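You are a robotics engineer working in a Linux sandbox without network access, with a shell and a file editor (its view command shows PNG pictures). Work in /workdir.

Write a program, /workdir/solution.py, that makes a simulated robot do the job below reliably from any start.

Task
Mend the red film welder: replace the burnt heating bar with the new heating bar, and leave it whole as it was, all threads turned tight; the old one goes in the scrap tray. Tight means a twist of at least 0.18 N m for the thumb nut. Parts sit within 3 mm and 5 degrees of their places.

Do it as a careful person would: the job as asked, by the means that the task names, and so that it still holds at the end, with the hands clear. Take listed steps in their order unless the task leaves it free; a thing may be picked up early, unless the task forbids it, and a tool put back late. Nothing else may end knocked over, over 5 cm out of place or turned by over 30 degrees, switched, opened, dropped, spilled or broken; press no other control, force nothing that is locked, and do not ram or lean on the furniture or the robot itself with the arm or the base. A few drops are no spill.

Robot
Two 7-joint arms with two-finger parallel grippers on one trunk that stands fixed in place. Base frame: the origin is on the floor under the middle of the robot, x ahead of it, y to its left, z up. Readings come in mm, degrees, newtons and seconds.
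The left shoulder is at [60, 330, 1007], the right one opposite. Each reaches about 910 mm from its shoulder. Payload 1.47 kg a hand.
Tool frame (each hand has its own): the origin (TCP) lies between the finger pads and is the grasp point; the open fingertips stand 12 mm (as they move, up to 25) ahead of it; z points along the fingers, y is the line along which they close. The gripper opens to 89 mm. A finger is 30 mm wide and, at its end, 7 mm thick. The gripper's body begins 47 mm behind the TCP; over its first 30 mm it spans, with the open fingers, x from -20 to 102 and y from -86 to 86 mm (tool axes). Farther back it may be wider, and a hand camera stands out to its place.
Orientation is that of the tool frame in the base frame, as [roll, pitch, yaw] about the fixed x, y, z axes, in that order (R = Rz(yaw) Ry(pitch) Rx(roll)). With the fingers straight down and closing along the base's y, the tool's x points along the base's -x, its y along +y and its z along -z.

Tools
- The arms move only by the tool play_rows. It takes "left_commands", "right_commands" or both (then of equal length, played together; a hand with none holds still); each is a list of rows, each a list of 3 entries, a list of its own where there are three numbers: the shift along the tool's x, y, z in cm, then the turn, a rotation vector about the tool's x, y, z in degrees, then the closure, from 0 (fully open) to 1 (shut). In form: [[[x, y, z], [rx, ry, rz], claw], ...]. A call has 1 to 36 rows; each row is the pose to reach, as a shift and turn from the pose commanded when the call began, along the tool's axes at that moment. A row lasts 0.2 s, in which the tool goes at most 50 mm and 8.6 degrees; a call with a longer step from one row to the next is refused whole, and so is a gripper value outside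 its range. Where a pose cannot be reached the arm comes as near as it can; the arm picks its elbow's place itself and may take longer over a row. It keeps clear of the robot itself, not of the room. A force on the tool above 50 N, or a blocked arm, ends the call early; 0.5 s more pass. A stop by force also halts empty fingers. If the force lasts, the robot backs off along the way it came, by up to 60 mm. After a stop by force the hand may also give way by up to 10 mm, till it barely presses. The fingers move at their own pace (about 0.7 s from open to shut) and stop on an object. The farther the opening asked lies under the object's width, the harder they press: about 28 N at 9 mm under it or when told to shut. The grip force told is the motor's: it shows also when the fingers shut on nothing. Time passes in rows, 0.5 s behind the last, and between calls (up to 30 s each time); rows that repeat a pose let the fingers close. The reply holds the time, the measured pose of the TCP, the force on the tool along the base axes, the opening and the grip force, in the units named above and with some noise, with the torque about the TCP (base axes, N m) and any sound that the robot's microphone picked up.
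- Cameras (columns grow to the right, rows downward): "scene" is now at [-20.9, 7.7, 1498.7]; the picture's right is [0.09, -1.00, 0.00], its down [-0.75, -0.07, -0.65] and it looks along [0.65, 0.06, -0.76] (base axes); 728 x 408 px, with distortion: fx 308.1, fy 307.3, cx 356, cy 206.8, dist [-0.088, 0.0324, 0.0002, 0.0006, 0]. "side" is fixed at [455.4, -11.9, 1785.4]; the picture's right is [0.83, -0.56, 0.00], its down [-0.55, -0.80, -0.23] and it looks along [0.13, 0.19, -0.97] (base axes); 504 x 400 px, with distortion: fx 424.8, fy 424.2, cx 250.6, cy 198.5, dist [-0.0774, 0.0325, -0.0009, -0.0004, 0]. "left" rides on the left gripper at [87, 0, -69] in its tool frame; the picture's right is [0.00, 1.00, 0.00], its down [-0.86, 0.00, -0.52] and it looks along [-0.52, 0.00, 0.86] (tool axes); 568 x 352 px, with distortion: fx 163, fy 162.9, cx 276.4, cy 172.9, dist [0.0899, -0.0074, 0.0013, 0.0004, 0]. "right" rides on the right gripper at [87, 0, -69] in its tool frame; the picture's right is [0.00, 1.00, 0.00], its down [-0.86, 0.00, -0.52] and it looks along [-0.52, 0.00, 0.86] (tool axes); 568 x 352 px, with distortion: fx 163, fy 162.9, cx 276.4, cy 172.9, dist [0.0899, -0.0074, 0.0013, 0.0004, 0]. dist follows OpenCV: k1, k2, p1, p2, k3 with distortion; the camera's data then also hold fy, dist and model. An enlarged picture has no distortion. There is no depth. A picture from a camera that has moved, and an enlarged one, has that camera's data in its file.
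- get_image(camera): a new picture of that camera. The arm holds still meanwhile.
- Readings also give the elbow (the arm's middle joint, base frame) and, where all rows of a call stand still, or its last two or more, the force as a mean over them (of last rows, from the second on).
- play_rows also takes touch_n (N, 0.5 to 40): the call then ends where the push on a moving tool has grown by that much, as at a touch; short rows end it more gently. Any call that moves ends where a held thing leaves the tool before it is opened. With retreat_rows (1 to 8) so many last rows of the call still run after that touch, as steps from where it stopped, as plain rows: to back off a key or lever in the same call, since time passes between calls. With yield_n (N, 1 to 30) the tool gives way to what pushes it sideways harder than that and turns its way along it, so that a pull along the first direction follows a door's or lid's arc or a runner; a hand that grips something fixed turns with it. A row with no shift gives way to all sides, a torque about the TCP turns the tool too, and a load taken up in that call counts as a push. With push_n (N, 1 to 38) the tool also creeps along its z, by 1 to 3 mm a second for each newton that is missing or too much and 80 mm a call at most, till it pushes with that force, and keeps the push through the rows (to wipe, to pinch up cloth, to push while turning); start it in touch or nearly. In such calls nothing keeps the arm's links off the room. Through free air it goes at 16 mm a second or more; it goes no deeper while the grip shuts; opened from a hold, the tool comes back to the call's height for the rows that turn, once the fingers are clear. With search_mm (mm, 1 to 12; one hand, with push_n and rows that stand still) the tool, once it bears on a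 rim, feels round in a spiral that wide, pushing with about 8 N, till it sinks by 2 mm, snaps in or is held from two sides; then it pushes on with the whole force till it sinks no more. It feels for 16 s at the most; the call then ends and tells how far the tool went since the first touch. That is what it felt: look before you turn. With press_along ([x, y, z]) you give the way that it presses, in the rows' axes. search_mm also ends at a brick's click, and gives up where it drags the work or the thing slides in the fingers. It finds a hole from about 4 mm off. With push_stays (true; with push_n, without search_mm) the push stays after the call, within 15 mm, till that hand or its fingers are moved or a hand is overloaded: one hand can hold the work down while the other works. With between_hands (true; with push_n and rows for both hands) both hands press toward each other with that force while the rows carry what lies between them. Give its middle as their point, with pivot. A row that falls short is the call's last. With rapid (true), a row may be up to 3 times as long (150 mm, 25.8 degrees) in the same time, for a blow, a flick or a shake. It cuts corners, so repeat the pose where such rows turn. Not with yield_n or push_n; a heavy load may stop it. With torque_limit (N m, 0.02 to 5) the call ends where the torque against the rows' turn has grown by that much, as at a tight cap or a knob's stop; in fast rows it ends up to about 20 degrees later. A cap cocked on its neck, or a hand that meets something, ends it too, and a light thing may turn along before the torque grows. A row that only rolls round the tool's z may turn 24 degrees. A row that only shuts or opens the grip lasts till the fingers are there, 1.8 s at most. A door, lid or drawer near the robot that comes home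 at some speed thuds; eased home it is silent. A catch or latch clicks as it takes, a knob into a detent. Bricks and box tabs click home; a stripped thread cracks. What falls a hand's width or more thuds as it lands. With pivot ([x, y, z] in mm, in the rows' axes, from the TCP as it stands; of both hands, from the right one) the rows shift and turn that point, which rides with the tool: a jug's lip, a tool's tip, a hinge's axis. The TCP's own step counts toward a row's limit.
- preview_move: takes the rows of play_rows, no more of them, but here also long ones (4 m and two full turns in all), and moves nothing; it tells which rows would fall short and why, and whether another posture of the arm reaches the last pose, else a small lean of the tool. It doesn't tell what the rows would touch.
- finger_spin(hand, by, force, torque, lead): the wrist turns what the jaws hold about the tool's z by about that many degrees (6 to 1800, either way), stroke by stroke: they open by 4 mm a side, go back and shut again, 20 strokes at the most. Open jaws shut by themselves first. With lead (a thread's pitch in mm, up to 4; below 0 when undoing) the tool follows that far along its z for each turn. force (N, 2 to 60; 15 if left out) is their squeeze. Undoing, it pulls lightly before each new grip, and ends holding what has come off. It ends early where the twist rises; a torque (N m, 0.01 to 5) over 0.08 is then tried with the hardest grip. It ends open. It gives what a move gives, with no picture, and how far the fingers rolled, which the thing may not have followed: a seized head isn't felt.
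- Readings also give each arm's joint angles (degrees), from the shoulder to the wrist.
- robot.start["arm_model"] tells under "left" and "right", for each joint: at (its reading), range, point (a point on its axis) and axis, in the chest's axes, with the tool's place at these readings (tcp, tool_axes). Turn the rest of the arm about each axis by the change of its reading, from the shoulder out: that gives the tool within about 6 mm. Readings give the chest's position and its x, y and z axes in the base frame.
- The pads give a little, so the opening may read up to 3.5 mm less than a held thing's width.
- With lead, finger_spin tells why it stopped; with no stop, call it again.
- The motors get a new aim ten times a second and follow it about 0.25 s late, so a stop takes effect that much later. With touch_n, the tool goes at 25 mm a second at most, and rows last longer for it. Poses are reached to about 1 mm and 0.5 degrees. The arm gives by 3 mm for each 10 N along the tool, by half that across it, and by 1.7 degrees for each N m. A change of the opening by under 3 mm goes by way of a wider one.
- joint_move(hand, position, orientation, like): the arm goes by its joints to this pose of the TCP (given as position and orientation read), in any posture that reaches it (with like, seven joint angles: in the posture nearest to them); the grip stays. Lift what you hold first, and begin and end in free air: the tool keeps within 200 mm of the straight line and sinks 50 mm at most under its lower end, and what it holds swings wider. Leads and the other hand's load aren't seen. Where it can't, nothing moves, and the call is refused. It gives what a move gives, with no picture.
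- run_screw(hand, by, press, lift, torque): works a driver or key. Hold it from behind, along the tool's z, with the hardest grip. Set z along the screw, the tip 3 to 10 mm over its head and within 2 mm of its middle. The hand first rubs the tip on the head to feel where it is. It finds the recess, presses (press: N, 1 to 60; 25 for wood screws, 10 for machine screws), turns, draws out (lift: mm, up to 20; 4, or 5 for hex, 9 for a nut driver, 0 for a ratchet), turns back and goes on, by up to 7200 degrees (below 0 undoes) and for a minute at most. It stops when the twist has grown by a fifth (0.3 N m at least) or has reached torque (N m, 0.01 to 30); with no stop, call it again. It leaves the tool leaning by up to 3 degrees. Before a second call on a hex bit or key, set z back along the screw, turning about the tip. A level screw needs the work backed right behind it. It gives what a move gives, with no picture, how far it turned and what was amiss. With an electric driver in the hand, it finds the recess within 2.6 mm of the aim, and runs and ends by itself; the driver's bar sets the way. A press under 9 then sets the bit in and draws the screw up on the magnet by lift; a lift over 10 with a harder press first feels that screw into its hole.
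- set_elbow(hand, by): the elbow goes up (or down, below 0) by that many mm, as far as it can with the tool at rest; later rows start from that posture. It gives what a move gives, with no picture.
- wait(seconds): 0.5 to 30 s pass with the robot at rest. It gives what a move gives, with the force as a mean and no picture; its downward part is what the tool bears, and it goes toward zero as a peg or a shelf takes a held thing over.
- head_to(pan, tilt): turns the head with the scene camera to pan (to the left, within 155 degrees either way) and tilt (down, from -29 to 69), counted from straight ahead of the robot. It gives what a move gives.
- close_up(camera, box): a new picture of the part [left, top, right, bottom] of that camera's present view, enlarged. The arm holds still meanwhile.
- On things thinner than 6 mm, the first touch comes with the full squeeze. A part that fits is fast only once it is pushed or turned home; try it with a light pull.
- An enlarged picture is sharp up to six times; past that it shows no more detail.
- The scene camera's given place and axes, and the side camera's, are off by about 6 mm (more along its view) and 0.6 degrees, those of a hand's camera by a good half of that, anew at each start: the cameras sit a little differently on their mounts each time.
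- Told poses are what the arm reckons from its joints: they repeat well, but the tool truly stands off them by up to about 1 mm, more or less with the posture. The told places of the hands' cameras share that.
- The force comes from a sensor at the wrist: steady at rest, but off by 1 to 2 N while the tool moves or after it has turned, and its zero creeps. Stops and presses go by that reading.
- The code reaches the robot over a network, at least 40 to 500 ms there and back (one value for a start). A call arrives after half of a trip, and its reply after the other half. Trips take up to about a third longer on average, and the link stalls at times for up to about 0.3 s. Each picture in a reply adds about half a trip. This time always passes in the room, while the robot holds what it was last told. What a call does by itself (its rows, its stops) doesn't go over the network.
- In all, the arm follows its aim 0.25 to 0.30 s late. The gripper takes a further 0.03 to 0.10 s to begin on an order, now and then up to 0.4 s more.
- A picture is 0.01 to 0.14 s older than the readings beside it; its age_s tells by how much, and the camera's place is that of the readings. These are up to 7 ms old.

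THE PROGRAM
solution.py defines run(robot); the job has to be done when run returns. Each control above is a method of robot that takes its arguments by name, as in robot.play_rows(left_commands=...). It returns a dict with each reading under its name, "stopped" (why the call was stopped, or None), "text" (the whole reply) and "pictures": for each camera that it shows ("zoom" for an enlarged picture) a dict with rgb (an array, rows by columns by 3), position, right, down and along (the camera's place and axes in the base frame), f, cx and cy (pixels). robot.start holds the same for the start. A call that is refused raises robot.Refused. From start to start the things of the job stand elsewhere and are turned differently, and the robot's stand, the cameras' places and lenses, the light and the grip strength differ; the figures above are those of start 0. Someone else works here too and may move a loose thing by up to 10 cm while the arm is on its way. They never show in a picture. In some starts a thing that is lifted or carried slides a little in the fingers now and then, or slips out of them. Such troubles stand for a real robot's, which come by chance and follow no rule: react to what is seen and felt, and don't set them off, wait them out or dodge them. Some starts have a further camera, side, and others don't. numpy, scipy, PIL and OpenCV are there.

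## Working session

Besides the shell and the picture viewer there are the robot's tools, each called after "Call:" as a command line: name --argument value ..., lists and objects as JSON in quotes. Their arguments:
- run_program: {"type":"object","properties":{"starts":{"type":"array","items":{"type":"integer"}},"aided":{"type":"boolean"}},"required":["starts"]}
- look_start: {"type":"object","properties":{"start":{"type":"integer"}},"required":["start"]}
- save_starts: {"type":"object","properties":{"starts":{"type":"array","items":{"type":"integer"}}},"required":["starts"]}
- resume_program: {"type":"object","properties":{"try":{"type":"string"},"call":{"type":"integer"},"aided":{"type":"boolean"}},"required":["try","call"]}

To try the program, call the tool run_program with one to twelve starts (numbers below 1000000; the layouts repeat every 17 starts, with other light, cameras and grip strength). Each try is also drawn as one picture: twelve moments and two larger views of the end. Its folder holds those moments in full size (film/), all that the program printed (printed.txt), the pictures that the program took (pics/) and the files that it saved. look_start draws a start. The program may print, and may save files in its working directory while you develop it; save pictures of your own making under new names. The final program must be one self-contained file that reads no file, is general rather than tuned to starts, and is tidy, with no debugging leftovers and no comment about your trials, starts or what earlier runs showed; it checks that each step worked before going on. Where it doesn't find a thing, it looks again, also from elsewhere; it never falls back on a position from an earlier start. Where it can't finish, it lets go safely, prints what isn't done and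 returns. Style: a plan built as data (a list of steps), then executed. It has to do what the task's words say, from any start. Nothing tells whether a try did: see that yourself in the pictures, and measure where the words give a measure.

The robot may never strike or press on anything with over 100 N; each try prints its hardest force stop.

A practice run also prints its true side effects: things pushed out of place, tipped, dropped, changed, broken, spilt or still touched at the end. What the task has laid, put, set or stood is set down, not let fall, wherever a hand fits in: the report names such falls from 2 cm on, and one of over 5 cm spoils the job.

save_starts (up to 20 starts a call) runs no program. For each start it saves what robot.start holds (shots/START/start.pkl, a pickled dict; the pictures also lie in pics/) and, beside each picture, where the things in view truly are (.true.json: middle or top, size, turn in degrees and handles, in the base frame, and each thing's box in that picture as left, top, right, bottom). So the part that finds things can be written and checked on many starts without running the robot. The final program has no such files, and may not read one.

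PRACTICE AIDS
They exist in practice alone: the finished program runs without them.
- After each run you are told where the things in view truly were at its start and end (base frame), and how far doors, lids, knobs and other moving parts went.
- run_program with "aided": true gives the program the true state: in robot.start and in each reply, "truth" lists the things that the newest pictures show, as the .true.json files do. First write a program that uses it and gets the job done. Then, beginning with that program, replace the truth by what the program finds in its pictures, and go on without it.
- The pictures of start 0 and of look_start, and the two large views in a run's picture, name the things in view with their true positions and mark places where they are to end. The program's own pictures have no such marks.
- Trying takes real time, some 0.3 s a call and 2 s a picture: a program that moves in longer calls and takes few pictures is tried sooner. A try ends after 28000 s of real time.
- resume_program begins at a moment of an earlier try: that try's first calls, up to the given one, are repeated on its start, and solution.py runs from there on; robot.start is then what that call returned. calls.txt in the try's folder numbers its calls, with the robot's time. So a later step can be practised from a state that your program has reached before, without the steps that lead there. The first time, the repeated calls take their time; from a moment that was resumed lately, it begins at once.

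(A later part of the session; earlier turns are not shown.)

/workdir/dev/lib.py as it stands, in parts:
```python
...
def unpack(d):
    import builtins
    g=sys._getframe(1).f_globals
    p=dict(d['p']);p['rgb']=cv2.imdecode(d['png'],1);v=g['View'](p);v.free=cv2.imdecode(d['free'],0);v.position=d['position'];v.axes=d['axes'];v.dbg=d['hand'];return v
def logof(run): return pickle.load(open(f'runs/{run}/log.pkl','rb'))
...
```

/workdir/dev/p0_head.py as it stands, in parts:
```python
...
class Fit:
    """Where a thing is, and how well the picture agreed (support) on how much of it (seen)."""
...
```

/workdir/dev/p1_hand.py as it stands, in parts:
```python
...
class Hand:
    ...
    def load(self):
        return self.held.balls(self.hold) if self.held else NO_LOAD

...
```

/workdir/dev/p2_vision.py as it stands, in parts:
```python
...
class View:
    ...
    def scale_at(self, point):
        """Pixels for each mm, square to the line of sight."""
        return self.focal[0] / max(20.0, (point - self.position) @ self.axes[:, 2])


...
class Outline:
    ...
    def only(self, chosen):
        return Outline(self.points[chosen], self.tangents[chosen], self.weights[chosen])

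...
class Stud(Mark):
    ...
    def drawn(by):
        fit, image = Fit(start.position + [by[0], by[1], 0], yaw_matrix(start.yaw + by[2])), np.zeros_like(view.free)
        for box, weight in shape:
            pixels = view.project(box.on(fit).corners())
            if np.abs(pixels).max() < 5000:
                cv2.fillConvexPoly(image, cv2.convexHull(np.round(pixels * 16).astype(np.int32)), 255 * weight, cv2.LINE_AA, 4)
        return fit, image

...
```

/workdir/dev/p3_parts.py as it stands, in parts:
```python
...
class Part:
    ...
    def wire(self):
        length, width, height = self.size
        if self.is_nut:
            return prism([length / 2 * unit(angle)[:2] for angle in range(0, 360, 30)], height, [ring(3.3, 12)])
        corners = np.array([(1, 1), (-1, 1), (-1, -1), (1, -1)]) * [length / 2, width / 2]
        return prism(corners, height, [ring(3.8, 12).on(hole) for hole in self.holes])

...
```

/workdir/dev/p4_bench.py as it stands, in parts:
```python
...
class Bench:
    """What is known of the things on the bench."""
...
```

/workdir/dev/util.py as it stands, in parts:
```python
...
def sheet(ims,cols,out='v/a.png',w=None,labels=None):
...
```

```bash
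cd /workdir; cat dev/p9_debug.py dev/lib.py dev/h_drops.py drops.sh slips.sh holds.sh resume.sh tr.sh
```

```text
# ================================================================ development aids
import pickle, time, traceback, sys
LOG, TEXT, CLOCK = [], [], [0.0]
np.set_printoptions(precision=2, suppress=True, linewidth=200)
def say(*a):
    TEXT.append('%7.1f ' % CLOCK[0] + ' '.join(str(x) for x in a))
def brief(x):
    if isinstance(x, Fit): return 'Fit(%s y%.1f t%.1f s%.2f/%.2f)' % (x.position, x.yaw, x.tilt, x.support, x.seen)
    if isinstance(x, Carry): return 'Carry(%.0f %s hold %s to %s %s)' % (x.cost, brief(x.hand), brief(x.hold), brief(x.target), 'RELAY' * x.relay)
    if isinstance(x, Strokes): return '[%s, %d, %.0f, %.0f]' % (x.hand.name, x.lean, x.low, x.high)
    if isinstance(x, list) and x and isinstance(x[0], tuple) and len(x) > 5: return 'options'
    if isinstance(x, (Part, Hand)): return x.name
    if isinstance(x, (tuple, list)): return '[' + ', '.join(brief(y) for y in x[:5]) + ']'
    if isinstance(x, (float, np.floating)): return '%.2f' % x
    if isinstance(x, np.ndarray) and x.size > 8: return '...'
    if isinstance(x, (View, Mark, Outline, Box)) or callable(x): return '.'
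    return str(x)
def packed(v):
    p = {k: x for k, x in v.picture.items() if k != 'rgb'}
    return dict(p=p, png=cv2.imencode('.png', v.rgb)[1], free=cv2.imencode('.png', v.free)[1], position=v.position, axes=v.axes, hand=getattr(v, 'dbg', None))
def plain(x):
    if isinstance(x, Fit): return ('fit', x.position, x.axes, x.support, x.seen)
    if isinstance(x, View): return packed(x)
    if isinstance(x, Mark): return [k for k, v in globals().items() if v is x][0]
    if isinstance(x, (Part, Hand)): return x.name
    if isinstance(x, (list, tuple)): return [plain(y) for y in x]
    return None if callable(x) or isinstance(x, (Job, Bench, Strokes)) else x
DEPTH = [0]
def traced(f, name, keep=False, enter=False):
    def g(*a, **k):
        args = [x for x in a if not isinstance(x, (Job, Bench))]
        if enter: say('  ' * DEPTH[0] + '>', name, brief(args))
        DEPTH[0] += 1; t0 = time.process_time()
        try:
            r = f(*a, **k)
        except Trouble as e:
            say('  ' * (DEPTH[0] - 1) + '!', name, e); raise
        finally:
            DEPTH[0] -= 1
        dt = time.process_time() - t0
        if keep: LOG.append((name, CLOCK[0], plain(args), plain(r)))
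        if not enter or r is not None: say('  ' * DEPTH[0] + ('#%d' % (len(LOG) - 1) if keep else '<'), name, '' if enter else brief(args), '->', brief(r), 'cpu %.1f' % dt if dt > 1 else '')
        return r
    return g
_look = Hand.look
def look(self, *a, **k):
    v = _look(self, *a, **k); v.dbg = (self.name, self.pose.copy(), self.gap, self.camera_fix.copy(), plain(self.held), plain(self.hold)); return v
Hand.look = look
_mark_find = Mark.find
Stud.find = traced(Stud.find, 'find', True)
_traced_find = traced(_mark_find, 'find', True)
Mark.find = lambda self, *a: (_mark_find if isinstance(self, Stud) else _traced_find)(self, *a)
for n in ('find_welder', 'find_tray', 'find_board', 'find_rails', 'search_part'):
    globals()[n] = traced(globals()[n], n, True)
_solve = solve_camera
def solve_camera(s, g):
    r = _solve(s, g); say('      camera', r[0], brief(r[1]), r[2]); return r
_sightings = fit_sightings
def fit_sightings(*a):
    r = _sightings(*a); say('      sightings', brief(r)); return r
for n in ('plan_strokes', 'plan_fetch'):
    setattr(Bench, n, traced(getattr(Bench, n), n))
for n, f in list(vars(Job).items()):
    if callable(f) and not isinstance(f, staticmethod) and n not in ('__init__', 'check_move', 'park', 'hands_for', 'attempt', 'persist', 'whereabouts', 'guesses', 'scene_picture', 'seat_pose', 'shift', 'travel', 'go', 'holder', 'other', 'turning_pose', 'hole_rims', 'sight', 'leave_out_known', 'scene_close_up', 'go_to_see', 'feel', 'regrip', 'stroke', 'on_flats', 'look_from_above'):
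        setattr(Job, n, traced(f, n, enter=True))
def true_of(job, part, near):
    key = 'thumb nut' if part.is_nut else part.name
    ts = [t for t in job.robot.last if t['name'] == key and 'centre' in t]
    return min(ts, key=lambda t: np.linalg.norm(np.array(t['centre']) - near)) if ts else None
def middle(part, fit): return fit.place([0, 0, -part.size[2] / 2])
_held = Job.measure_held
def measure_held(self, hand):
    before = hand.hold; _held(self, hand); d = hand.hold.within(before); part = hand.held; now = hand.hold.on(hand.frame)
    t = true_of(self, part, middle(part, now))
    err = (middle(part, now) - t['centre']) @ now.axes if t else None
    say('HELD', part.name.split()[0], 'unseen' if hand.hold is before else '', 'change', d.position.round(1), 't%.1f' % d.tilt, 'err', t and err.round(1), 'tilt %.1f/%s' % (now.tilt, t and t['tilt']))
Job.measure_held = measure_held
_search = search_pose
def search_pose(views, wire, positions, axes, *a):
    t0 = time.process_time(); r = _search(views, wire, positions, axes, *a)
    if a or r.support < 0.75: LOG.append(('search_pose', CLOCK[0], [plain(views), SPACE[0] if a else None], plain(r)))
    say('        #%d search_pose' % (len(LOG) - 1), brief(r), 'cpu %.1f' % (time.process_time() - t0)); return r
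SPACE = [None]
_fallen = fallen_poses
def fallen_poses(part, near, floors, count):
    job = JOB[0]; SPACE[0] = dict(part=part.name, near=plain(near), floors=floors, solids=[(b.centre, b.axes, b.half) for b in job.bench.solids(part)], truth=true_of(job, part, near.position))
    return _fallen(part, near, floors, count)
_refind = Job.refind
def refind(self, part):
    try: _refind(self, part)
    finally:
        t = true_of(self, part, part.fit.position); t = t or self.robot.ever.get(part.name)
        say('FOUND', part.name, part.lies, middle(part, part.fit).round(1), 'y%.0f t%.0f' % (part.fit.yaw, part.fit.tilt), 'true', t and (t['centre'], t['yaw'], t['tilt']))
Job.refind = refind
JOB, DROP, DROPS = [None], dict(p=0.0, rows=(8, 19), most=2), {}
_lift, _play = Job.lift, Hand.play
def lift(self, hand, part, hold):
    key = (part.name, len(STATES)); rnd = DROP.setdefault('rnd', np.random.default_rng(int(self.robot.start['pictures']['scene']['rgb'].sum()) if 'scene' in self.robot.start.get('pictures', {}) else 1))
    hand.drop_in = None
    if rnd.random() < DROP['p'] and DROPS.get(key, 0) < DROP['most']: hand.drop_in = int(rnd.integers(*DROP['rows'])); hand.drop_key = key
    return _lift(self, hand, part, hold)
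def play(self, poses, gaps=None, **options):
    k = getattr(self, 'drop_in', None)
    if self.held and k is not None and set(options) <= {'rapid'}:
        if k < len(poses) and poses[k][2] > 790:
            self.drop_in = None; DROPS[self.drop_key] = DROPS.get(self.drop_key, 0) + 1
            poses = (list(poses) + [poses[-1]] * 3)[:k + 3]; say('DROP', self.held.name, poses[k])
            _play(self, poses, [0.0] * k + [self.held.size[1] + 10] * 3); _play(self, [self.aim] * 2, [0.0] * 2)
            return 'left the tool (forced)'
        self.drop_in = k - len(poses) if k >= len(poses) else None
    return _play(self, poses, gaps, **options)
Job.lift, Hand.play = lift, play
class Spy:
    def __init__(self, robot): self.r = robot; self.start = robot.start; self.Refused = robot.Refused; self.n = 0; self.truth = {}; self.last = []; self.ever = {}
    def __getattr__(self, name):
        def call(**k):
            r = getattr(self.r, name)(**k); self.n += 1
            CLOCK[0] = r.get('t', CLOCK[0])
            if name == 'play_rows':
                h = 'left' if 'left_commands' in k else 'right'; o = r[h + '_orientation']
                extra = r['text'].split('head pan')[1].split('\n', 1)[1:] if 'head pan' in r['text'] else ''
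                extra = ' '.join(x for x in (extra[0].split('\n') if extra else []) if x.strip() and 'truth' not in x and not x.startswith('stopped'))[:200]
                say('  ' * DEPTH[0] + 'c%d %s n%d' % (self.n, h[0], len(k[h + '_commands'])), {a: b for a, b in k.items() if 'commands' not in a and a != 'rapid'} or '', r[h + '_position'], o, 'g%.1f/%.0f' % (r[h + '_finger_gap'], r[h + '_grip_force']),
                    'F', r.get(h + '_mean force', r[h + '_contact_force']), 'T', r[h + '_ft_torque'], 'STOP ' + r['stopped'][:70] if r['stopped'] else '', extra)
            if r.get('pictures') and 'truth' in r: self.last = r['truth']; self.ever.update({t['name']: t for t in r['truth'] if 'centre' in t})
            for t in r.get('truth', []):
                if 'centre' in t and any(w in t['name'] for w in ('nut', 'bar', 'red film', 'tray')):
                    key = t['name'] + (str(round(t['centre'][1] / 90)) if 'nut' in t['name'] else ''); now = (t['centre'], t.get('yaw'), t.get('tilt'), t.get('now'))
                    if self.truth.get(key) != now: self.truth[key] = now; say('          truth', t['name'], *now[:3])
            return r
        return call
_route = Hand.route
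def route(self, goal, *a):
    try: return _route(self, goal, *a)
    except Trouble:
        P = np.array([self.aim, goal, at_height(self.aim, max(866, self.aim[2])), at_height(goal, max(866, goal[2]))]); say('route', P.tolist(), self.spare_reach(P), self.clearance(P, a[0])); raise
Hand.route = route
STATES, RESUME, HOOK = {}, None, None
def enc(x):
    if isinstance(x, Strokes): return None
    if isinstance(x, Fit): return ('F', x.position.copy(), x.axes.copy())
    if isinstance(x, (Part, Hand)): return ('N', x.name)
    if isinstance(x, dict): return ('D', [(enc(k), enc(v)) for k, v in x.items() if not isinstance(k, str) or k not in ('robot', 'rgb', 'pictures', 'truth', 'mark', 'bench', 'hands')])
    if isinstance(x, list): return [enc(y) for y in x]
    return x.copy() if isinstance(x, np.ndarray) else x
def dec(x, names):
    if isinstance(x, list): return [dec(y, names) for y in x]
    if isinstance(x, tuple) and x and isinstance(x[0], str):
        return Fit(x[1], x[2]) if x[0] == 'F' else names[x[1]] if x[0] == 'N' else {dec(k, names): dec(v, names) for k, v in x[1]}
    return x
_init, _plan = Job.__init__, make_plan
def init(self, robot):
    if not RESUME: return _init(self, robot)
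    self.robot, self.bench, self.hands = robot, Bench(), [Hand.__new__(Hand) for _ in range(2)]
    names = {p.name: p for p in self.bench.parts}; names.update(left=self.hands[0], right=self.hands[1])
    for o, s in zip([self, self.bench] + self.hands + self.bench.parts, RESUME['objects']): vars(o).update(dec(s, names))
    for h in self.hands: h.robot = robot; h.lens['rgb'] = np.zeros((352, 568, 3), np.uint8)
    robot.n = RESUME['call']
Job.__init__ = init
def make_plan(job):
    JOB[0] = job
    def saving(i, step):
        def g(*a):
            STATES.setdefault(i, dict(step=i, call=job.robot.n, objects=[enc(vars(o)) for o in [job, job.bench] + job.hands + job.bench.parts]))
            say('STEP', i, 'call', job.robot.n)
            return step(*a)
        return g
    if HOOK: return [('hook', HOOK, (job,))]
    return [(n, saving(i, s), a) for i, (n, s, a) in enumerate(_plan(job))][RESUME['step'] if RESUME else 0:RESUME.get('stop') if RESUME else None]
_run = run
def run(robot):
    try:
        _run(Spy(robot))
    except Exception:
        print(traceback.format_exc()[-900:]); say(traceback.format_exc())
    print('t=%.0f' % CLOCK[0])
    open('trace.txt', 'w').write('\n'.join(TEXT)); pickle.dump(LOG, open('log.pkl', 'wb')); pickle.dump(STATES, open('states.pkl', 'wb'))
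import sys;sys.path.insert(0,'.')
from dev.util import *
import json,time
def load(*parts):
    g=sys._getframe(1).f_globals
    for p in parts: exec(compile(open(f'dev/{p}.py').read(),f'dev/{p}.py','exec'),g)
def truth_of(s):
    T={}
    for f in glob.glob(f'shots/{s%17}/pics/*.true.json')+glob.glob(f'shots/{s%17+17}/pics/*.true.json'):
        for t in json.load(open(f))['things']:
            if 'centre' in t: T[t['name']]=t
    return T
def unpack(d):
    import builtins
    g=sys._getframe(1).f_globals
    p=dict(d['p']);p['rgb']=cv2.imdecode(d['png'],1);v=g['View'](p);v.free=cv2.imdecode(d['free'],0);v.position=d['position'];v.axes=d['axes'];v.dbg=d['hand'];return v
def logof(run): return pickle.load(open(f'runs/{run}/log.pkl','rb'))
def drawn(v,outline=None,fits=(),crop=None,scale=1,mask=True):
    im=v.rgb.copy()
    if mask: im[v.free==0]=im[v.free==0]*0.6+np.array([0,0,60])
    im=cv2.resize(im,None,fx=scale,fy=scale,interpolation=cv2.INTER_CUBIC)
    for f,c in zip(fits,[(0,255,0),(255,0,255),(0,255,255),(255,255,0)]*3):
        for p in (v.project(f.place(outline.points))+0.5)*scale-0.5:
            if abs(p).max()<5000: cv2.circle(im,(int(round(p[0])),int(round(p[1]))),1,c,-1)
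    if crop:
        c=((v.project(fits[0].position)+0.5)*scale).astype(int);r=int(crop*v.scale_at(fits[0].position)*scale)
        im=np.pad(im,((2*r,2*r),(2*r,2*r),(0,0)))[max(0,c[1]+r):c[1]+3*r,max(0,c[0]+r):c[0]+3*r]
    return im
DROP.update(p=0.55, rows=(8, 19), most=1)
Job.screw_on = lambda self, nut: self.fit_on_studs(nut)
#!/bin/sh
# drops.sh RUNS... : each fall and what was found
cd /workdir; python3 - "$@" <<'X'
import sys,re
short=lambda s:re.sub(r'thumb nut at the hinge|outer thumb nut','nut',s).replace(' heating bar','').replace('bar cover','cover')
for run in sys.argv[1:]:
    last=None;n=0;sup=[]
    for l in open(f'runs/{run}/trace.txt'):
        if 'search_pose' in l: sup.append(re.search(r'#(\d+)',l)[1]+':'+re.search(r' s([\d.]+)/',l)[1][1:])
        if '> refind [' in l: sup=[]
        if 'DROP' in l: last=None;drop='D'+str([int(float(x)) for x in re.search(r'\[(.*)\]',l)[1].split()[:3]])
        if 'held thing' in l or 'left the tool' in l and 'STOP' in l: last=None;drop='SLIP'
        if 'FOUND' in l:
            s=re.sub(r'\s+',' ',short(l.split('FOUND')[1])).replace('.0','').strip()
            if s!=last: print(run[-7:].replace('tart',''),drop if last is None and 'drop' in dir() else '-',s,' '.join(sup[:4]),'n%d'%len(sup))
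            last=s
X
#!/bin/sh
cd /workdir; for r in "$@"; do python3 - $r <<'X'
import sys,re
L=open(f'runs/{sys.argv[1]}/trace.txt').read().split('\n')
for i,l in enumerate(L):
    if 'left the tool' in l:
        j=max(k for k in range(i) if '> lift' in L[k]); name=re.search(r'lift \[\w+, ([^,]*)',L[j])[1]
        p0=[re.search(r'(\[[^\]]*\]) \[',x)[1] for x in L[j-4:j] if re.search(r' c\d+ ',x)][-1:]
        key='nut' if 'nut' in name else name
        tr=[x.split('truth')[1] for x in L[i+1:i+12] if 'truth' in x and key in x][:2]
        print(sys.argv[1],name,'lift at',L[j].split()[0],p0,'| stop',l.split()[0],re.search(r'n\d+',l)[0],re.search(r'(\[[^\]]*\]) \[',l)[1],re.search(r'row \d+',l)[0],'|',tr)
X
done
#!/bin/sh
# holds.sh RUNS... : how held parts sat in the fingers, and slips
cd /workdir; python3 - "$@" <<'X'
import sys,re
for run in sys.argv[1:]:
    out=[]
    for l in open(f'runs/{run}/trace.txt'):
        m=re.search(r'HELD (\S+) (.*)',l)
        if m: out.append(m[1]+m[2])
    print(run,' '.join(out))
X
#!/bin/sh
# resume.sh RUN STEP [STOP] [hook file]
cd /workdir; python3 - "$@" <<'X'
import pickle,sys,base64
s=pickle.load(open(f'runs/{sys.argv[1]}/states.pkl','rb'))[int(sys.argv[2])]
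if len(sys.argv)>3: s['stop']=int(sys.argv[3])
open('/tmp/resume.py','w').write('import base64\nRESUME = pickle.loads(base64.b64decode(%r))\n'%base64.b64encode(pickle.dumps(s)))
print('call',s['call'])
X
./build.sh dev/p9_debug.py /tmp/resume.py $4
#!/bin/sh
# tr.sh RUN FROMSTEP [lines] : compact trace
awk -v s="STEP $2 " 'index($0,s){on=1} on' runs/$1/trace.txt | grep -v "${4:-truth\|< look_from\|< fetch\|> look_from}" | sed 's/  */ /g; s/ t0.0 s0.00\/0.00//g; s/Fit//g; s/\[ /[/g; s/ \]/]/g; s/stopped in row/row/; s/\[\., \., /[/; s/ T \[.*\] *$//' | cut -c1-190 | head -${3:-60}
```

```bash
cd /workdir; ./slips.sh $(ls runs | grep -E '^01[0-7]') 2>/dev/null | cut -c1-330; echo; ./drops.sh $(ls runs | grep '^021') | cut -c1-200
```

```text
013_start13 outer thumb nut lift at 167.9 ['[723.3, 92.4, 835.0]'] | stop 170.2 n8 [723.2, 93.0, 859.6] row 8 | [' thumb nut [723.0, 91.0, 813.0] 24.0 0']
016_start13 bar cover lift at 315.6 ['[734.8, 186.7, 817.9]'] | stop 321.9 n8 [612.1, 160.8, 815.4] row 8 | [' bar cover [645.0, 171.0, 744.0] -93.0 0']
016_start6 bar cover lift at 280.7 ['[713.2, 205.3, 820.3]'] | stop 287.4 n17 [604.1, -88.1, 864.9] row 13 | [' bar cover [610.0, 7.0, 750.0] -91.0 29']
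017_start10 burnt heating bar lift at 488.5 ['[725.9, 120.2, 810.8]'] | stop 491.1 n8 [725.7, 119.3, 843.0] row 8 | []
017_start11 bar cover lift at 393.9 ['[733.8, 122.1, 819.6]'] | stop 416.3 n24 [670.1, 481.6, 867.1] row 19 | [' bar cover [669.0, 483.0, 744.0] -74.0 0']
017_start16 thumb nut at the hinge lift at 359.2 ['[718.1, 221.8, 835.7]'] | stop 362.6 n1 [717.8, 221.5, 876.5] row 1 | [' thumb nut [721.0, 206.0, 814.0] 17.0 90']
017_start4 bar cover lift at 297.4 ['[708.4, -153.1, 818.1]'] | stop 303.6 n11 [684.9, -290.7, 865.0] row 7 | [' bar cover [689.0, -186.0, 788.0] -74.0 0']
017_start7 bar cover lift at 567.4 ['[579.4, -225.5, 778.9]'] | stop 572.7 n14 [602.9, -124.6, 871.6] row 7 | [' bar cover [558.0, -228.0, 750.0] -119.0 4']
017_start8 outer thumb nut lift at 138.8 ['[711.0, 56.4, 834.8]'] | stop 141.3 n8 [711.2, 56.5, 865.3] row 8 | [' thumb nut [711.0, 57.0, 813.0] 146.0 0']
017_start8 thumb nut at the hinge lift at 297.4 ['[726.1, 246.1, 833.7]'] | stop 304.1 n18 [585.7, 295.2, 868.8] row 9 | [' thumb nut [623.0, 213.0, 747.0] 39.0 0']

s18 D[617, -177, 871] nut lost [ 619.6 -186.2 851. ] y17 t0 true ([553, -176, 754], 178, 90) 24:.46 25:.51 26:.37 27:.44 n16
s19 D[740, 60, 877] nut bench [682.3 292.4 793.4] y-78 t85 true ([725, 234, 807], -77, 0) 23:.49 24:.51 25:.49 26:.37 n14
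s19 - nut bench [684.8 291.9 786.3] y-79 t85 true ([725, 234, 807], -77, 0) 53:.48 54:.55 55:.53 56:.47 n10
s21 D[737, -270, 872] nut bench [ 705.1 -364.7 743.2] y42 t1 true ([704, -366, 747], 41, 180) 23:.65 n1
s21 D[688, -278, 866] cover bench [ 638.7 -251.8 748.6] y-47 t6 true ([638, -253, 749], -47, 174) 31:.80 n1
s22 D[577, 272, 881] burnt bench [591.5 250.3 769. ] y-158 t0 true ([591, 252, 769], -157, 0) 30:.32 31:.31 32:.33 33:.36 n9
s22 D[709, -225, 843] new bench [ 710. -203.2 754. ] y-91 t0 true ([709, -204, 754], -91, 0) 64:.76 n1
s22 D[698, 462, 866] nut bench [699.8 465.6 747. ] y59 t0 true ([699, 466, 747], -31, 0) 77:.61 n1
s23 D[722, 269, 873] nut bench [726.7 294.8 813.2] y-57 t57 true ([727, 295, 813], -37, 58) 25:.64 n1
s24 D[579, 233, 874] nut bench [588.4 218.4 751. ] y-34 t0 true ([589, 218, 751], 86, 0) 24:.61 n1
s24 D[600, 14, 805] cover bench [598.2 16.8 742.7] y-88 t4 true ([599, 16, 744], -88, 0) 30:.67 n1
s25 D[568, 324, 869] nut bench [542.7 311.3 746.7] y42 t1 true ([542, 311, 751], 102, 180) 25:.65 n1
s25 D[601, -74, 868] new bench [605.4 -97.5 758.6] y-82 t1 true ([603, -98, 754], -81, 1) 49:.76 n1
s26 D[386, -447, 874] nut bench [ 448.7 -485.8 747. ] y131 t0 true ([448, -486, 747], 42, 0) 24:.59 25:.41 26:.54 27:.43 n5
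s26 D[528, -418, 867] nut bench [ 524.5 -403.2 747. ] y-93 t0 true ([523, -403, 747], -32, 0) 36:.65 n1
s26 D[523, -575, 866] cover bench [ 922.6 -268.9 746. ] y-133 t86 true ([538, -614, 744], -132, 0) 42:.43 43:.32 44:.24 45:.47 n15
s26 D[624, -371, 889] burnt lost [ 646.9 -370.1 872.5] y156 t0 true ([621, -355, 775], 171, 169) 74:.59 75:.32 76:.32 77:.38 n16
s26 - burnt bench [ 622.1 -355.1 774.3] y171 t10 true ([621, -355, 775], 171, 169) 166:.60 n1
s28 D[618, 55, 866] nut bench [634.4 51.8 747. ] y-114 t0 true ([634, 52, 747], -24, 0) 23:.75 n1
s28 D[739, 216, 874] nut welder [739.9 216.2 813. ] y24 t0 true ([739, 216, 813], -96, 0) 25:.60 n1
s28 D[734, 120, 857] cover welder [735. 120.9 796. ] y-93 t0 true ([734, 121, 796], -93, 0) 30:.69 n1
s28 D[589, 242, 886] burnt bench [596. 239.2 769. ] y-25 t0 true ([595, 240, 769], -25, 0) 38:.29 39:.31 40:.39 41:.47 n5
s28 D[630, 80, 866] new bench [651.7 33.1 757.2] y-88 t7 true ([651, 33, 757], -88, 173) 56:.65 n1
s28 D[594, 324, 872] nut bench [593.9 328.4 752.4] y29 t11 true ([593, 329, 752], -151, 14) 70:.66 n1
s29 D[683, -64, 874] nut bench [ 617.6 -132.5 743.1] y96 t1 true ([618, -134, 747], 67, 180) 23:.39 24:.46 25:.41 26:.47 n5
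s29 D[540, 153, 874] nut lost [531.3 203.4 854.6] y31 t0 true ([546, 112, 747], -97, 180) 45:.55 46:.47 47:.46 48:.47 n16
s29 - nut bench [546.4 112.4 742.6] y113 t2 true ([546, 112, 747], -97, 180) 76:.63 n1
s29 D[552, -59, 835] cover bench [548.5 -62.3 743.3] y-89 t3 true ([549, -64, 744], -89, 0) 82:.67 n1
s29 D[627, 111, 863] burnt bench [552. 270.3 775.4] y-93 t66 true ([612, 92, 761], -96, 9) 88:.48 89:.53 90:.32 91:.30 n7
s29 - burnt bench [545.6 263. 762. ] y-91 t66 true ([612, 92, 761], -96, 9) 103:.56 104:.39 105:.30 106:.47 n5
_s3 D[742, 62, 878] nut lost [744.6 63. 853.3] y10 t0 true ([744, 63, 813], 8, 0) 20:.54 24:.54 25:.39 26:.43 n17
s33 D[730, 31, 877] nut welder [732.7 32.5 813. ] y33 t0 true ([731, 32, 813], 3, 0) 19:.68 n1
s33 D[643, 30, 866] cover bench [638. 38.1 744.1] y-87 t3 true ([637, 37, 744], -87, 0) 29:.70 n1
s33 D[678, -177, 814] new bench [ 693.4 -205.2 754. ] y-91 t0 true ([693, -207, 754], -91, 0) 49:.68 n1
s33 D[677, 110, 877] cover bench [666.7 101.9 781.2] y-65 t16 true ([666, 101, 781], -65, 17) 61:.64 n1
s33 D[577, -105, 867] nut lost [603.9 -49.8 850. ] y-66 t0 true ([682, -53, 747], 0, 0) 71:.48 72:.41 73:.44 74:.36 n16
```

```bash
cd /workdir; ./holds.sh $(ls runs | grep '^021') | sed 's/change//g; s/  */ /g' | cut -c1-700; ls runs/017_start5; cat runs/017_start5/printed.txt
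```

```text
021_start18 
021_start19 
021_start21 thumb [-0.1 0.3 0.4] t0.0 err [0.1 1.2 0.4] tilt 0.2/0
021_start22 outer [ 0.1 -0.2 -0.9] t0.0 err [ 0.9 -1.2 -0.2] tilt 0.1/0 thumb [ 0. -0.2 -0.1] t0.0 err [ 0.9 -2.2 0. ] tilt 0.1/0 bar [-0.1 -0.1 -0.4] t0.1 err [ 1.2 -0.8 -0.2] tilt 0.1/0 burnt [-0.3 0.2 0.5] t0.2 err [ 1.6 -0. -0.1] tilt 0.2/0 new [0. 0. 0.3] t0.2 err [-0.3 -0.2 1.6] tilt 0.3/0 new [-0.1 -0. 0.4] t0.6 err [-0.6 0.6 1.4] tilt 0.6/0 bar [ 0.4 -0.2 0.6] t0.3 err [ 0.8 -0.2 1.7] tilt 0.7/1 bar [ 0.1 -0. 0.1] t0.2 err [0.6 0.5 1.8] tilt 0.2/0 thumb [ 0.1 -0.3 -0.2] t0.0 err [ 1.6 -0.9 2.6] tilt 0.1/1 thumb [ 0. -0. -0.2] t0.0 err [ 0.4 -1.3 2. ] tilt 0.3/0
021_start23 outer [ 0.1 0. -1.1] t0.0 err [-0.4 -0.8 -0.4] tilt 0.1/0
021_start24 outer [ 0.1 0.1 -1.4] t0.0 err [-0.7 0.3 -2. ] tilt 0.1/0 burnt [-0.3 0. -0.8] t0.2 err [-0.5 -0.4 0.4] tilt 0.3/0 burnt [-0.1 -0.1 -1. ] t0.6 err [-1.1 -0.2 -1.2] tilt 0.1/1 burnt [0.1 0.1 0.1] t0.1 err [-0.7 -0.8 -1. ] tilt 0.1/1 burnt [-0. -0.1 -0.1] t0.0 err [-0.3 -0.8 -1. ] tilt 0.3/0 burnt [ 0.1 -0. 0. ] t0.1 err [-1. -0.2 -1.4] tilt 0.1/1 burnt [-0.2 -0.1 0.4] t1.9 err [-0.6 -1.1 -1. ] tilt 2.1/2 burnt [ 0.1 0. -0.1] t0.1 err [-0.5 0. -0.6] tilt 0.2/0
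021_start25 outer [ 0. 0.2 -1.6] t0.0 err [-0.8 0.6 -0.4] tilt 0.2/0 bar [0.4 0.3 0.1] t0.6 err [0.5 1.2 0.9] tilt 0.5/0 burnt [-0.6 0.2 -2. ] t0.4 err [-0.2 -0.7 -0.2] tilt 0.5/0 new [-0.1 0. 0.4] t0.1 err [0.1 1.4 4.3] tilt 0.1/0 new [0.7 0.2 0.4] t1.0 err [1. 0.7 0.5] tilt 0.7/0 new [-0. 0.1 -0. ] t0.0 err [-0. 0.6 0.9] tilt 0.3/1 bar [0.2 0.2 0.3] t0.2 err [0.9 0.6 0. ] tilt 0.2/0 bar [-0.1 0. -0.2] t0.1 err [-0.4 1.2 -0.2] tilt 0.2/0
021_start26 burnt [ 0.8 0.1 -0.9] t0.2 err [ 0.2 0.5 -1.2] tilt 0.2/180 new [0.1 0.1 0.2] t0.2 err [ 0.8 0.9 -1.3] tilt 0.2/0 new [ 0. 0. -0.1] t0.0 err [-0. 1.5 -1.5] tilt 0.2/0
021_start28 thumb [-0.1 0.1 0.7] t0.0 err [ 2.1 -0.2 1.7] tilt 0.1/0 bar [0.3 0. 0.5] t0.4 err [0.5 1.1 0.6] tilt 0.4/0 burnt [-0.3 0.1 -0.7] t0.2 err [ 0. 0.9 -0.6] tilt 0.3/0 new [ 0.9 -1. -0.3] t2.9 err [1.3 0.2 0.7] tilt 3.3/177 new [-0.1 -0.1 -0.5] t0.2 err [-0.1 0.1 0.3] tilt 0.1/180 bar [0.3 0.1 0.7] t0.2 err [0.3 0.5 0.3] tilt 0.3/0 bar [0. 0. 0.1] t0.0 err [0.1 0.9 0.1] tilt 0.2/0
021_start29 
021_start3 
021_start33 outer [ 0.1 -0.2 -0.1] t0.0 err [0.9 0.1 0.2] tilt 0.1/0 thumb [ 0.1 -0.1 -0.8] t0.0 err [-0.4 1.4 0. ] tilt 0.1/0 burnt [-0.2 -0.2 -0.1] t0.5 err [-0. 0.8 -0.4] tilt 0.5/0 new [ 0.4 0. -0.6] t0.7 err [-1.3 0.4 0.3] tilt 0.7/0 new [-0. -0.2 0.2] t0.2 err [0.3 0.7 0.2] tilt 0.5/0 new [ 1.7 -0.1 4. ] t2.0 err [2. 0.8 4.3] tilt 1.9/0 bar [ 0. -0.1 -1.5] t3.4 err [ 0.9 1. -1.2] tilt 14.7/15 bar [-0. -0.3 0.1] t4.3 err [-0.2 0.4 -1.1] tilt 4.1/4
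calls.txt
film
film.png
log.pkl
pics
printed.txt
solution.py
states.pkl
trace.txt
The welder is mended.
t=868
```

```bash
cd /workdir; cat dev/util.py; ./py <<'E'
from dev.lib import *; load('p0_head','p2_vision','p1_hand','p3_parts','p4_bench')
B=Bench(); P={p.name:p for p in B.parts}
ims=[]
for run,k in (('021_start21',23),('021_start25',25),('021_start28',23),('021_start24',24)):
    n,t,a,r=logof(run)[k]; views=[unpack(v) for v in a[0]]; S=a[1]; fit=Fit(r[1],r[2])
    print(run,S['truth'],[v.rgb.shape for v in views],[round(v.scale_at(fit.position),1) for v in views])
    for v in views: ims.append(drawn(v,P[S['part']].wire,[fit],crop=28,scale=1) if 0 else drawn(v,P[S['part']].wire.only([0]),[fit],crop=28,scale=2))
sheet(ims,6,w=260)
E
```

```text
import pickle,numpy as np,cv2,glob,sys
from PIL import Image,ImageDraw
np.set_printoptions(precision=2,suppress=True,linewidth=220)
def sheet(ims,cols,out='v/a.png',w=None,labels=None):
    ims=[Image.fromarray(np.clip(i,0,255).astype(np.uint8)).convert('RGB') for i in ims]
    if w: ims=[i.resize((w,int(i.height*w/i.width)),Image.LANCZOS) for i in ims]
    W=max(i.width for i in ims);H=max(i.height for i in ims)
    S=Image.new('RGB',(W*cols,H*((len(ims)+cols-1)//cols)))
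    for k,i in enumerate(ims):
        if labels: ImageDraw.Draw(i).text((2,2),str(labels[k]),fill=(0,255,0))
        S.paste(i,(k%cols*W,k//cols*H))
    S.save(out)
021_start21 {'name': 'thumb nut', 'centre': [704.0, -366.0, 747.0], 'size': [28.0, 28.0, 14.0], 'yaw': 41.0, 'tilt': 180, 'foot_top_z': [740.0, 754.0]} [(351, 568, 3), (351, 568, 3), (351, 568, 3)] [np.float64(3.1), np.float64(2.7), np.float64(3.1)]
021_start25 {'name': 'thumb nut', 'centre': [542.0, 311.0, 751.0], 'size': [28.0, 28.0, 14.0], 'yaw': 102.0, 'tilt': 180, 'foot_top_z': [744.0, 758.0]} [(351, 568, 3), (351, 568, 3), (351, 568, 3)] [np.float64(3.2), np.float64(2.9), np.float64(3.2)]
021_start28 {'name': 'thumb nut', 'centre': [634.0, 52.0, 747.0], 'size': [28.0, 28.0, 14.0], 'yaw': -24.0, 'tilt': 0, 'foot_top_z': [740.0, 754.0]} [(351, 568, 3), (351, 568, 3), (351, 568, 3)] [np.float64(2.8), np.float64(2.8), np.float64(2.8)]
021_start24 {'name': 'thumb nut', 'centre': [589.0, 218.0, 751.0], 'size': [28.0, 28.0, 14.0], 'yaw': 86.0, 'tilt': 0, 'foot_top_z': [744.0, 758.0]} [(351, 568, 3), (351, 568, 3), (351, 568, 3)] [np.float64(3.0), np.float64(2.8), np.float64(3.0)]
```

View /workdir/v/a.png

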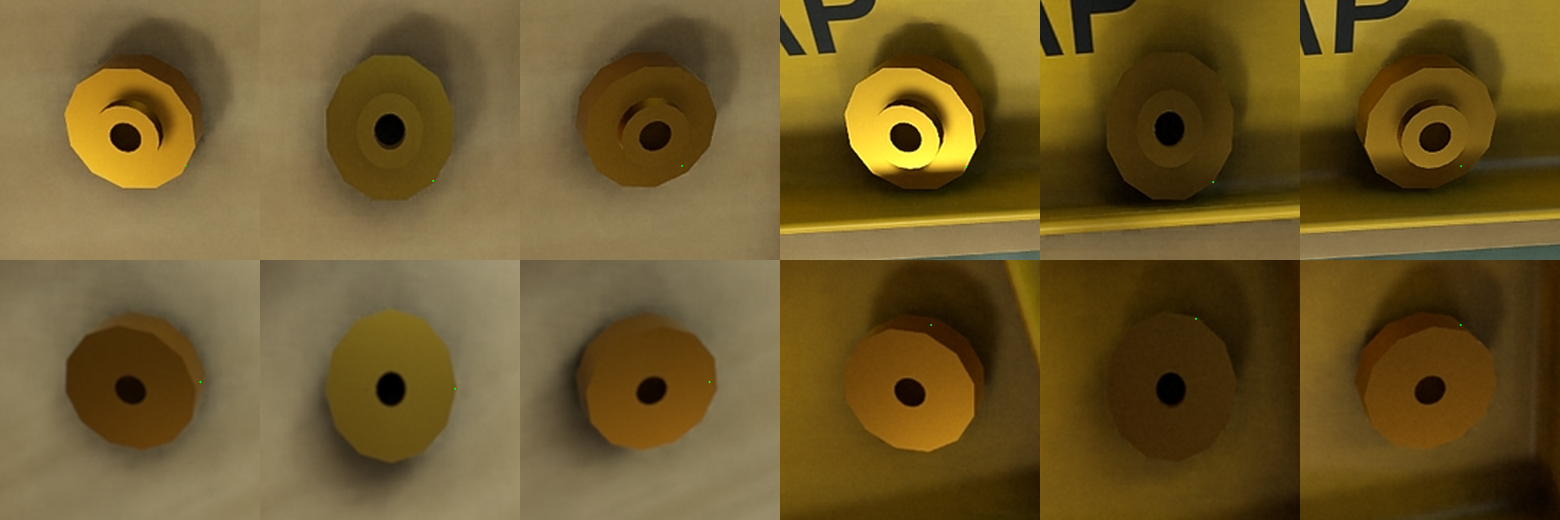

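```bash
cd /workdir; ./py <<'E'
from dev.lib import *; load('p0_head','p2_vision','p1_hand','p3_parts','p4_bench')
B=Bench(); P={p.name:p for p in B.parts}
ims=[]
for run,k in (('021_start21',31),('021_start24',30),('021_start28',56),('021_start22',64),('021_start26',74)):
    n,t,a,r=logof(run)[k]; views=[unpack(v) for v in a[0]]; S=a[1]; fit=Fit(r[1],r[2])
    print(run,S['truth'],[round(v.scale_at(fit.position),1) for v in views])
    for v in views: ims.append(drawn(v))
sheet(ims,3,w=520)
E
```

```text
021_start21 {'name': 'bar cover', 'centre': [638.0, -253.0, 749.0], 'size': [224.0, 26.0, 8.0], 'yaw': -47.0, 'tilt': 174, 'foot_top_z': [736.0, 763.0]} [np.float64(1.4), np.float64(1.4), np.float64(1.4)]
021_start24 {'name': 'bar cover', 'centre': [599.0, 16.0, 744.0], 'size': [224.0, 26.0, 8.0], 'yaw': -88.0, 'tilt': 0, 'foot_top_z': [740.0, 748.0]} [np.float64(1.4), np.float64(1.4), np.float64(1.4)]
021_start28 {'name': 'new heating bar', 'centre': [651.0, 33.0, 757.0], 'size': [214.0, 18.0, 8.0], 'yaw': -88.0, 'tilt': 173, 'foot_top_z': [740.0, 774.0]} [np.float64(1.7), np.float64(1.7), np.float64(1.6)]
021_start22 {'name': 'new heating bar', 'centre': [709.0, -204.0, 754.0], 'size': [214.0, 18.0, 8.0], 'yaw': -91.0, 'tilt': 0, 'foot_top_z': [750.0, 758.0]} [np.float64(1.4), np.float64(1.4), np.float64(1.6)]
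021_start26 {'name': 'burnt heating bar', 'centre': [621.0, -355.0, 775.0], 'size': [214.0, 18.0, 8.0], 'yaw': 171.0, 'tilt': 169, 'foot_top_z': [754.0, 797.0]} [np.float64(1.2), np.float64(1.2), np.float64(1.2)]
```

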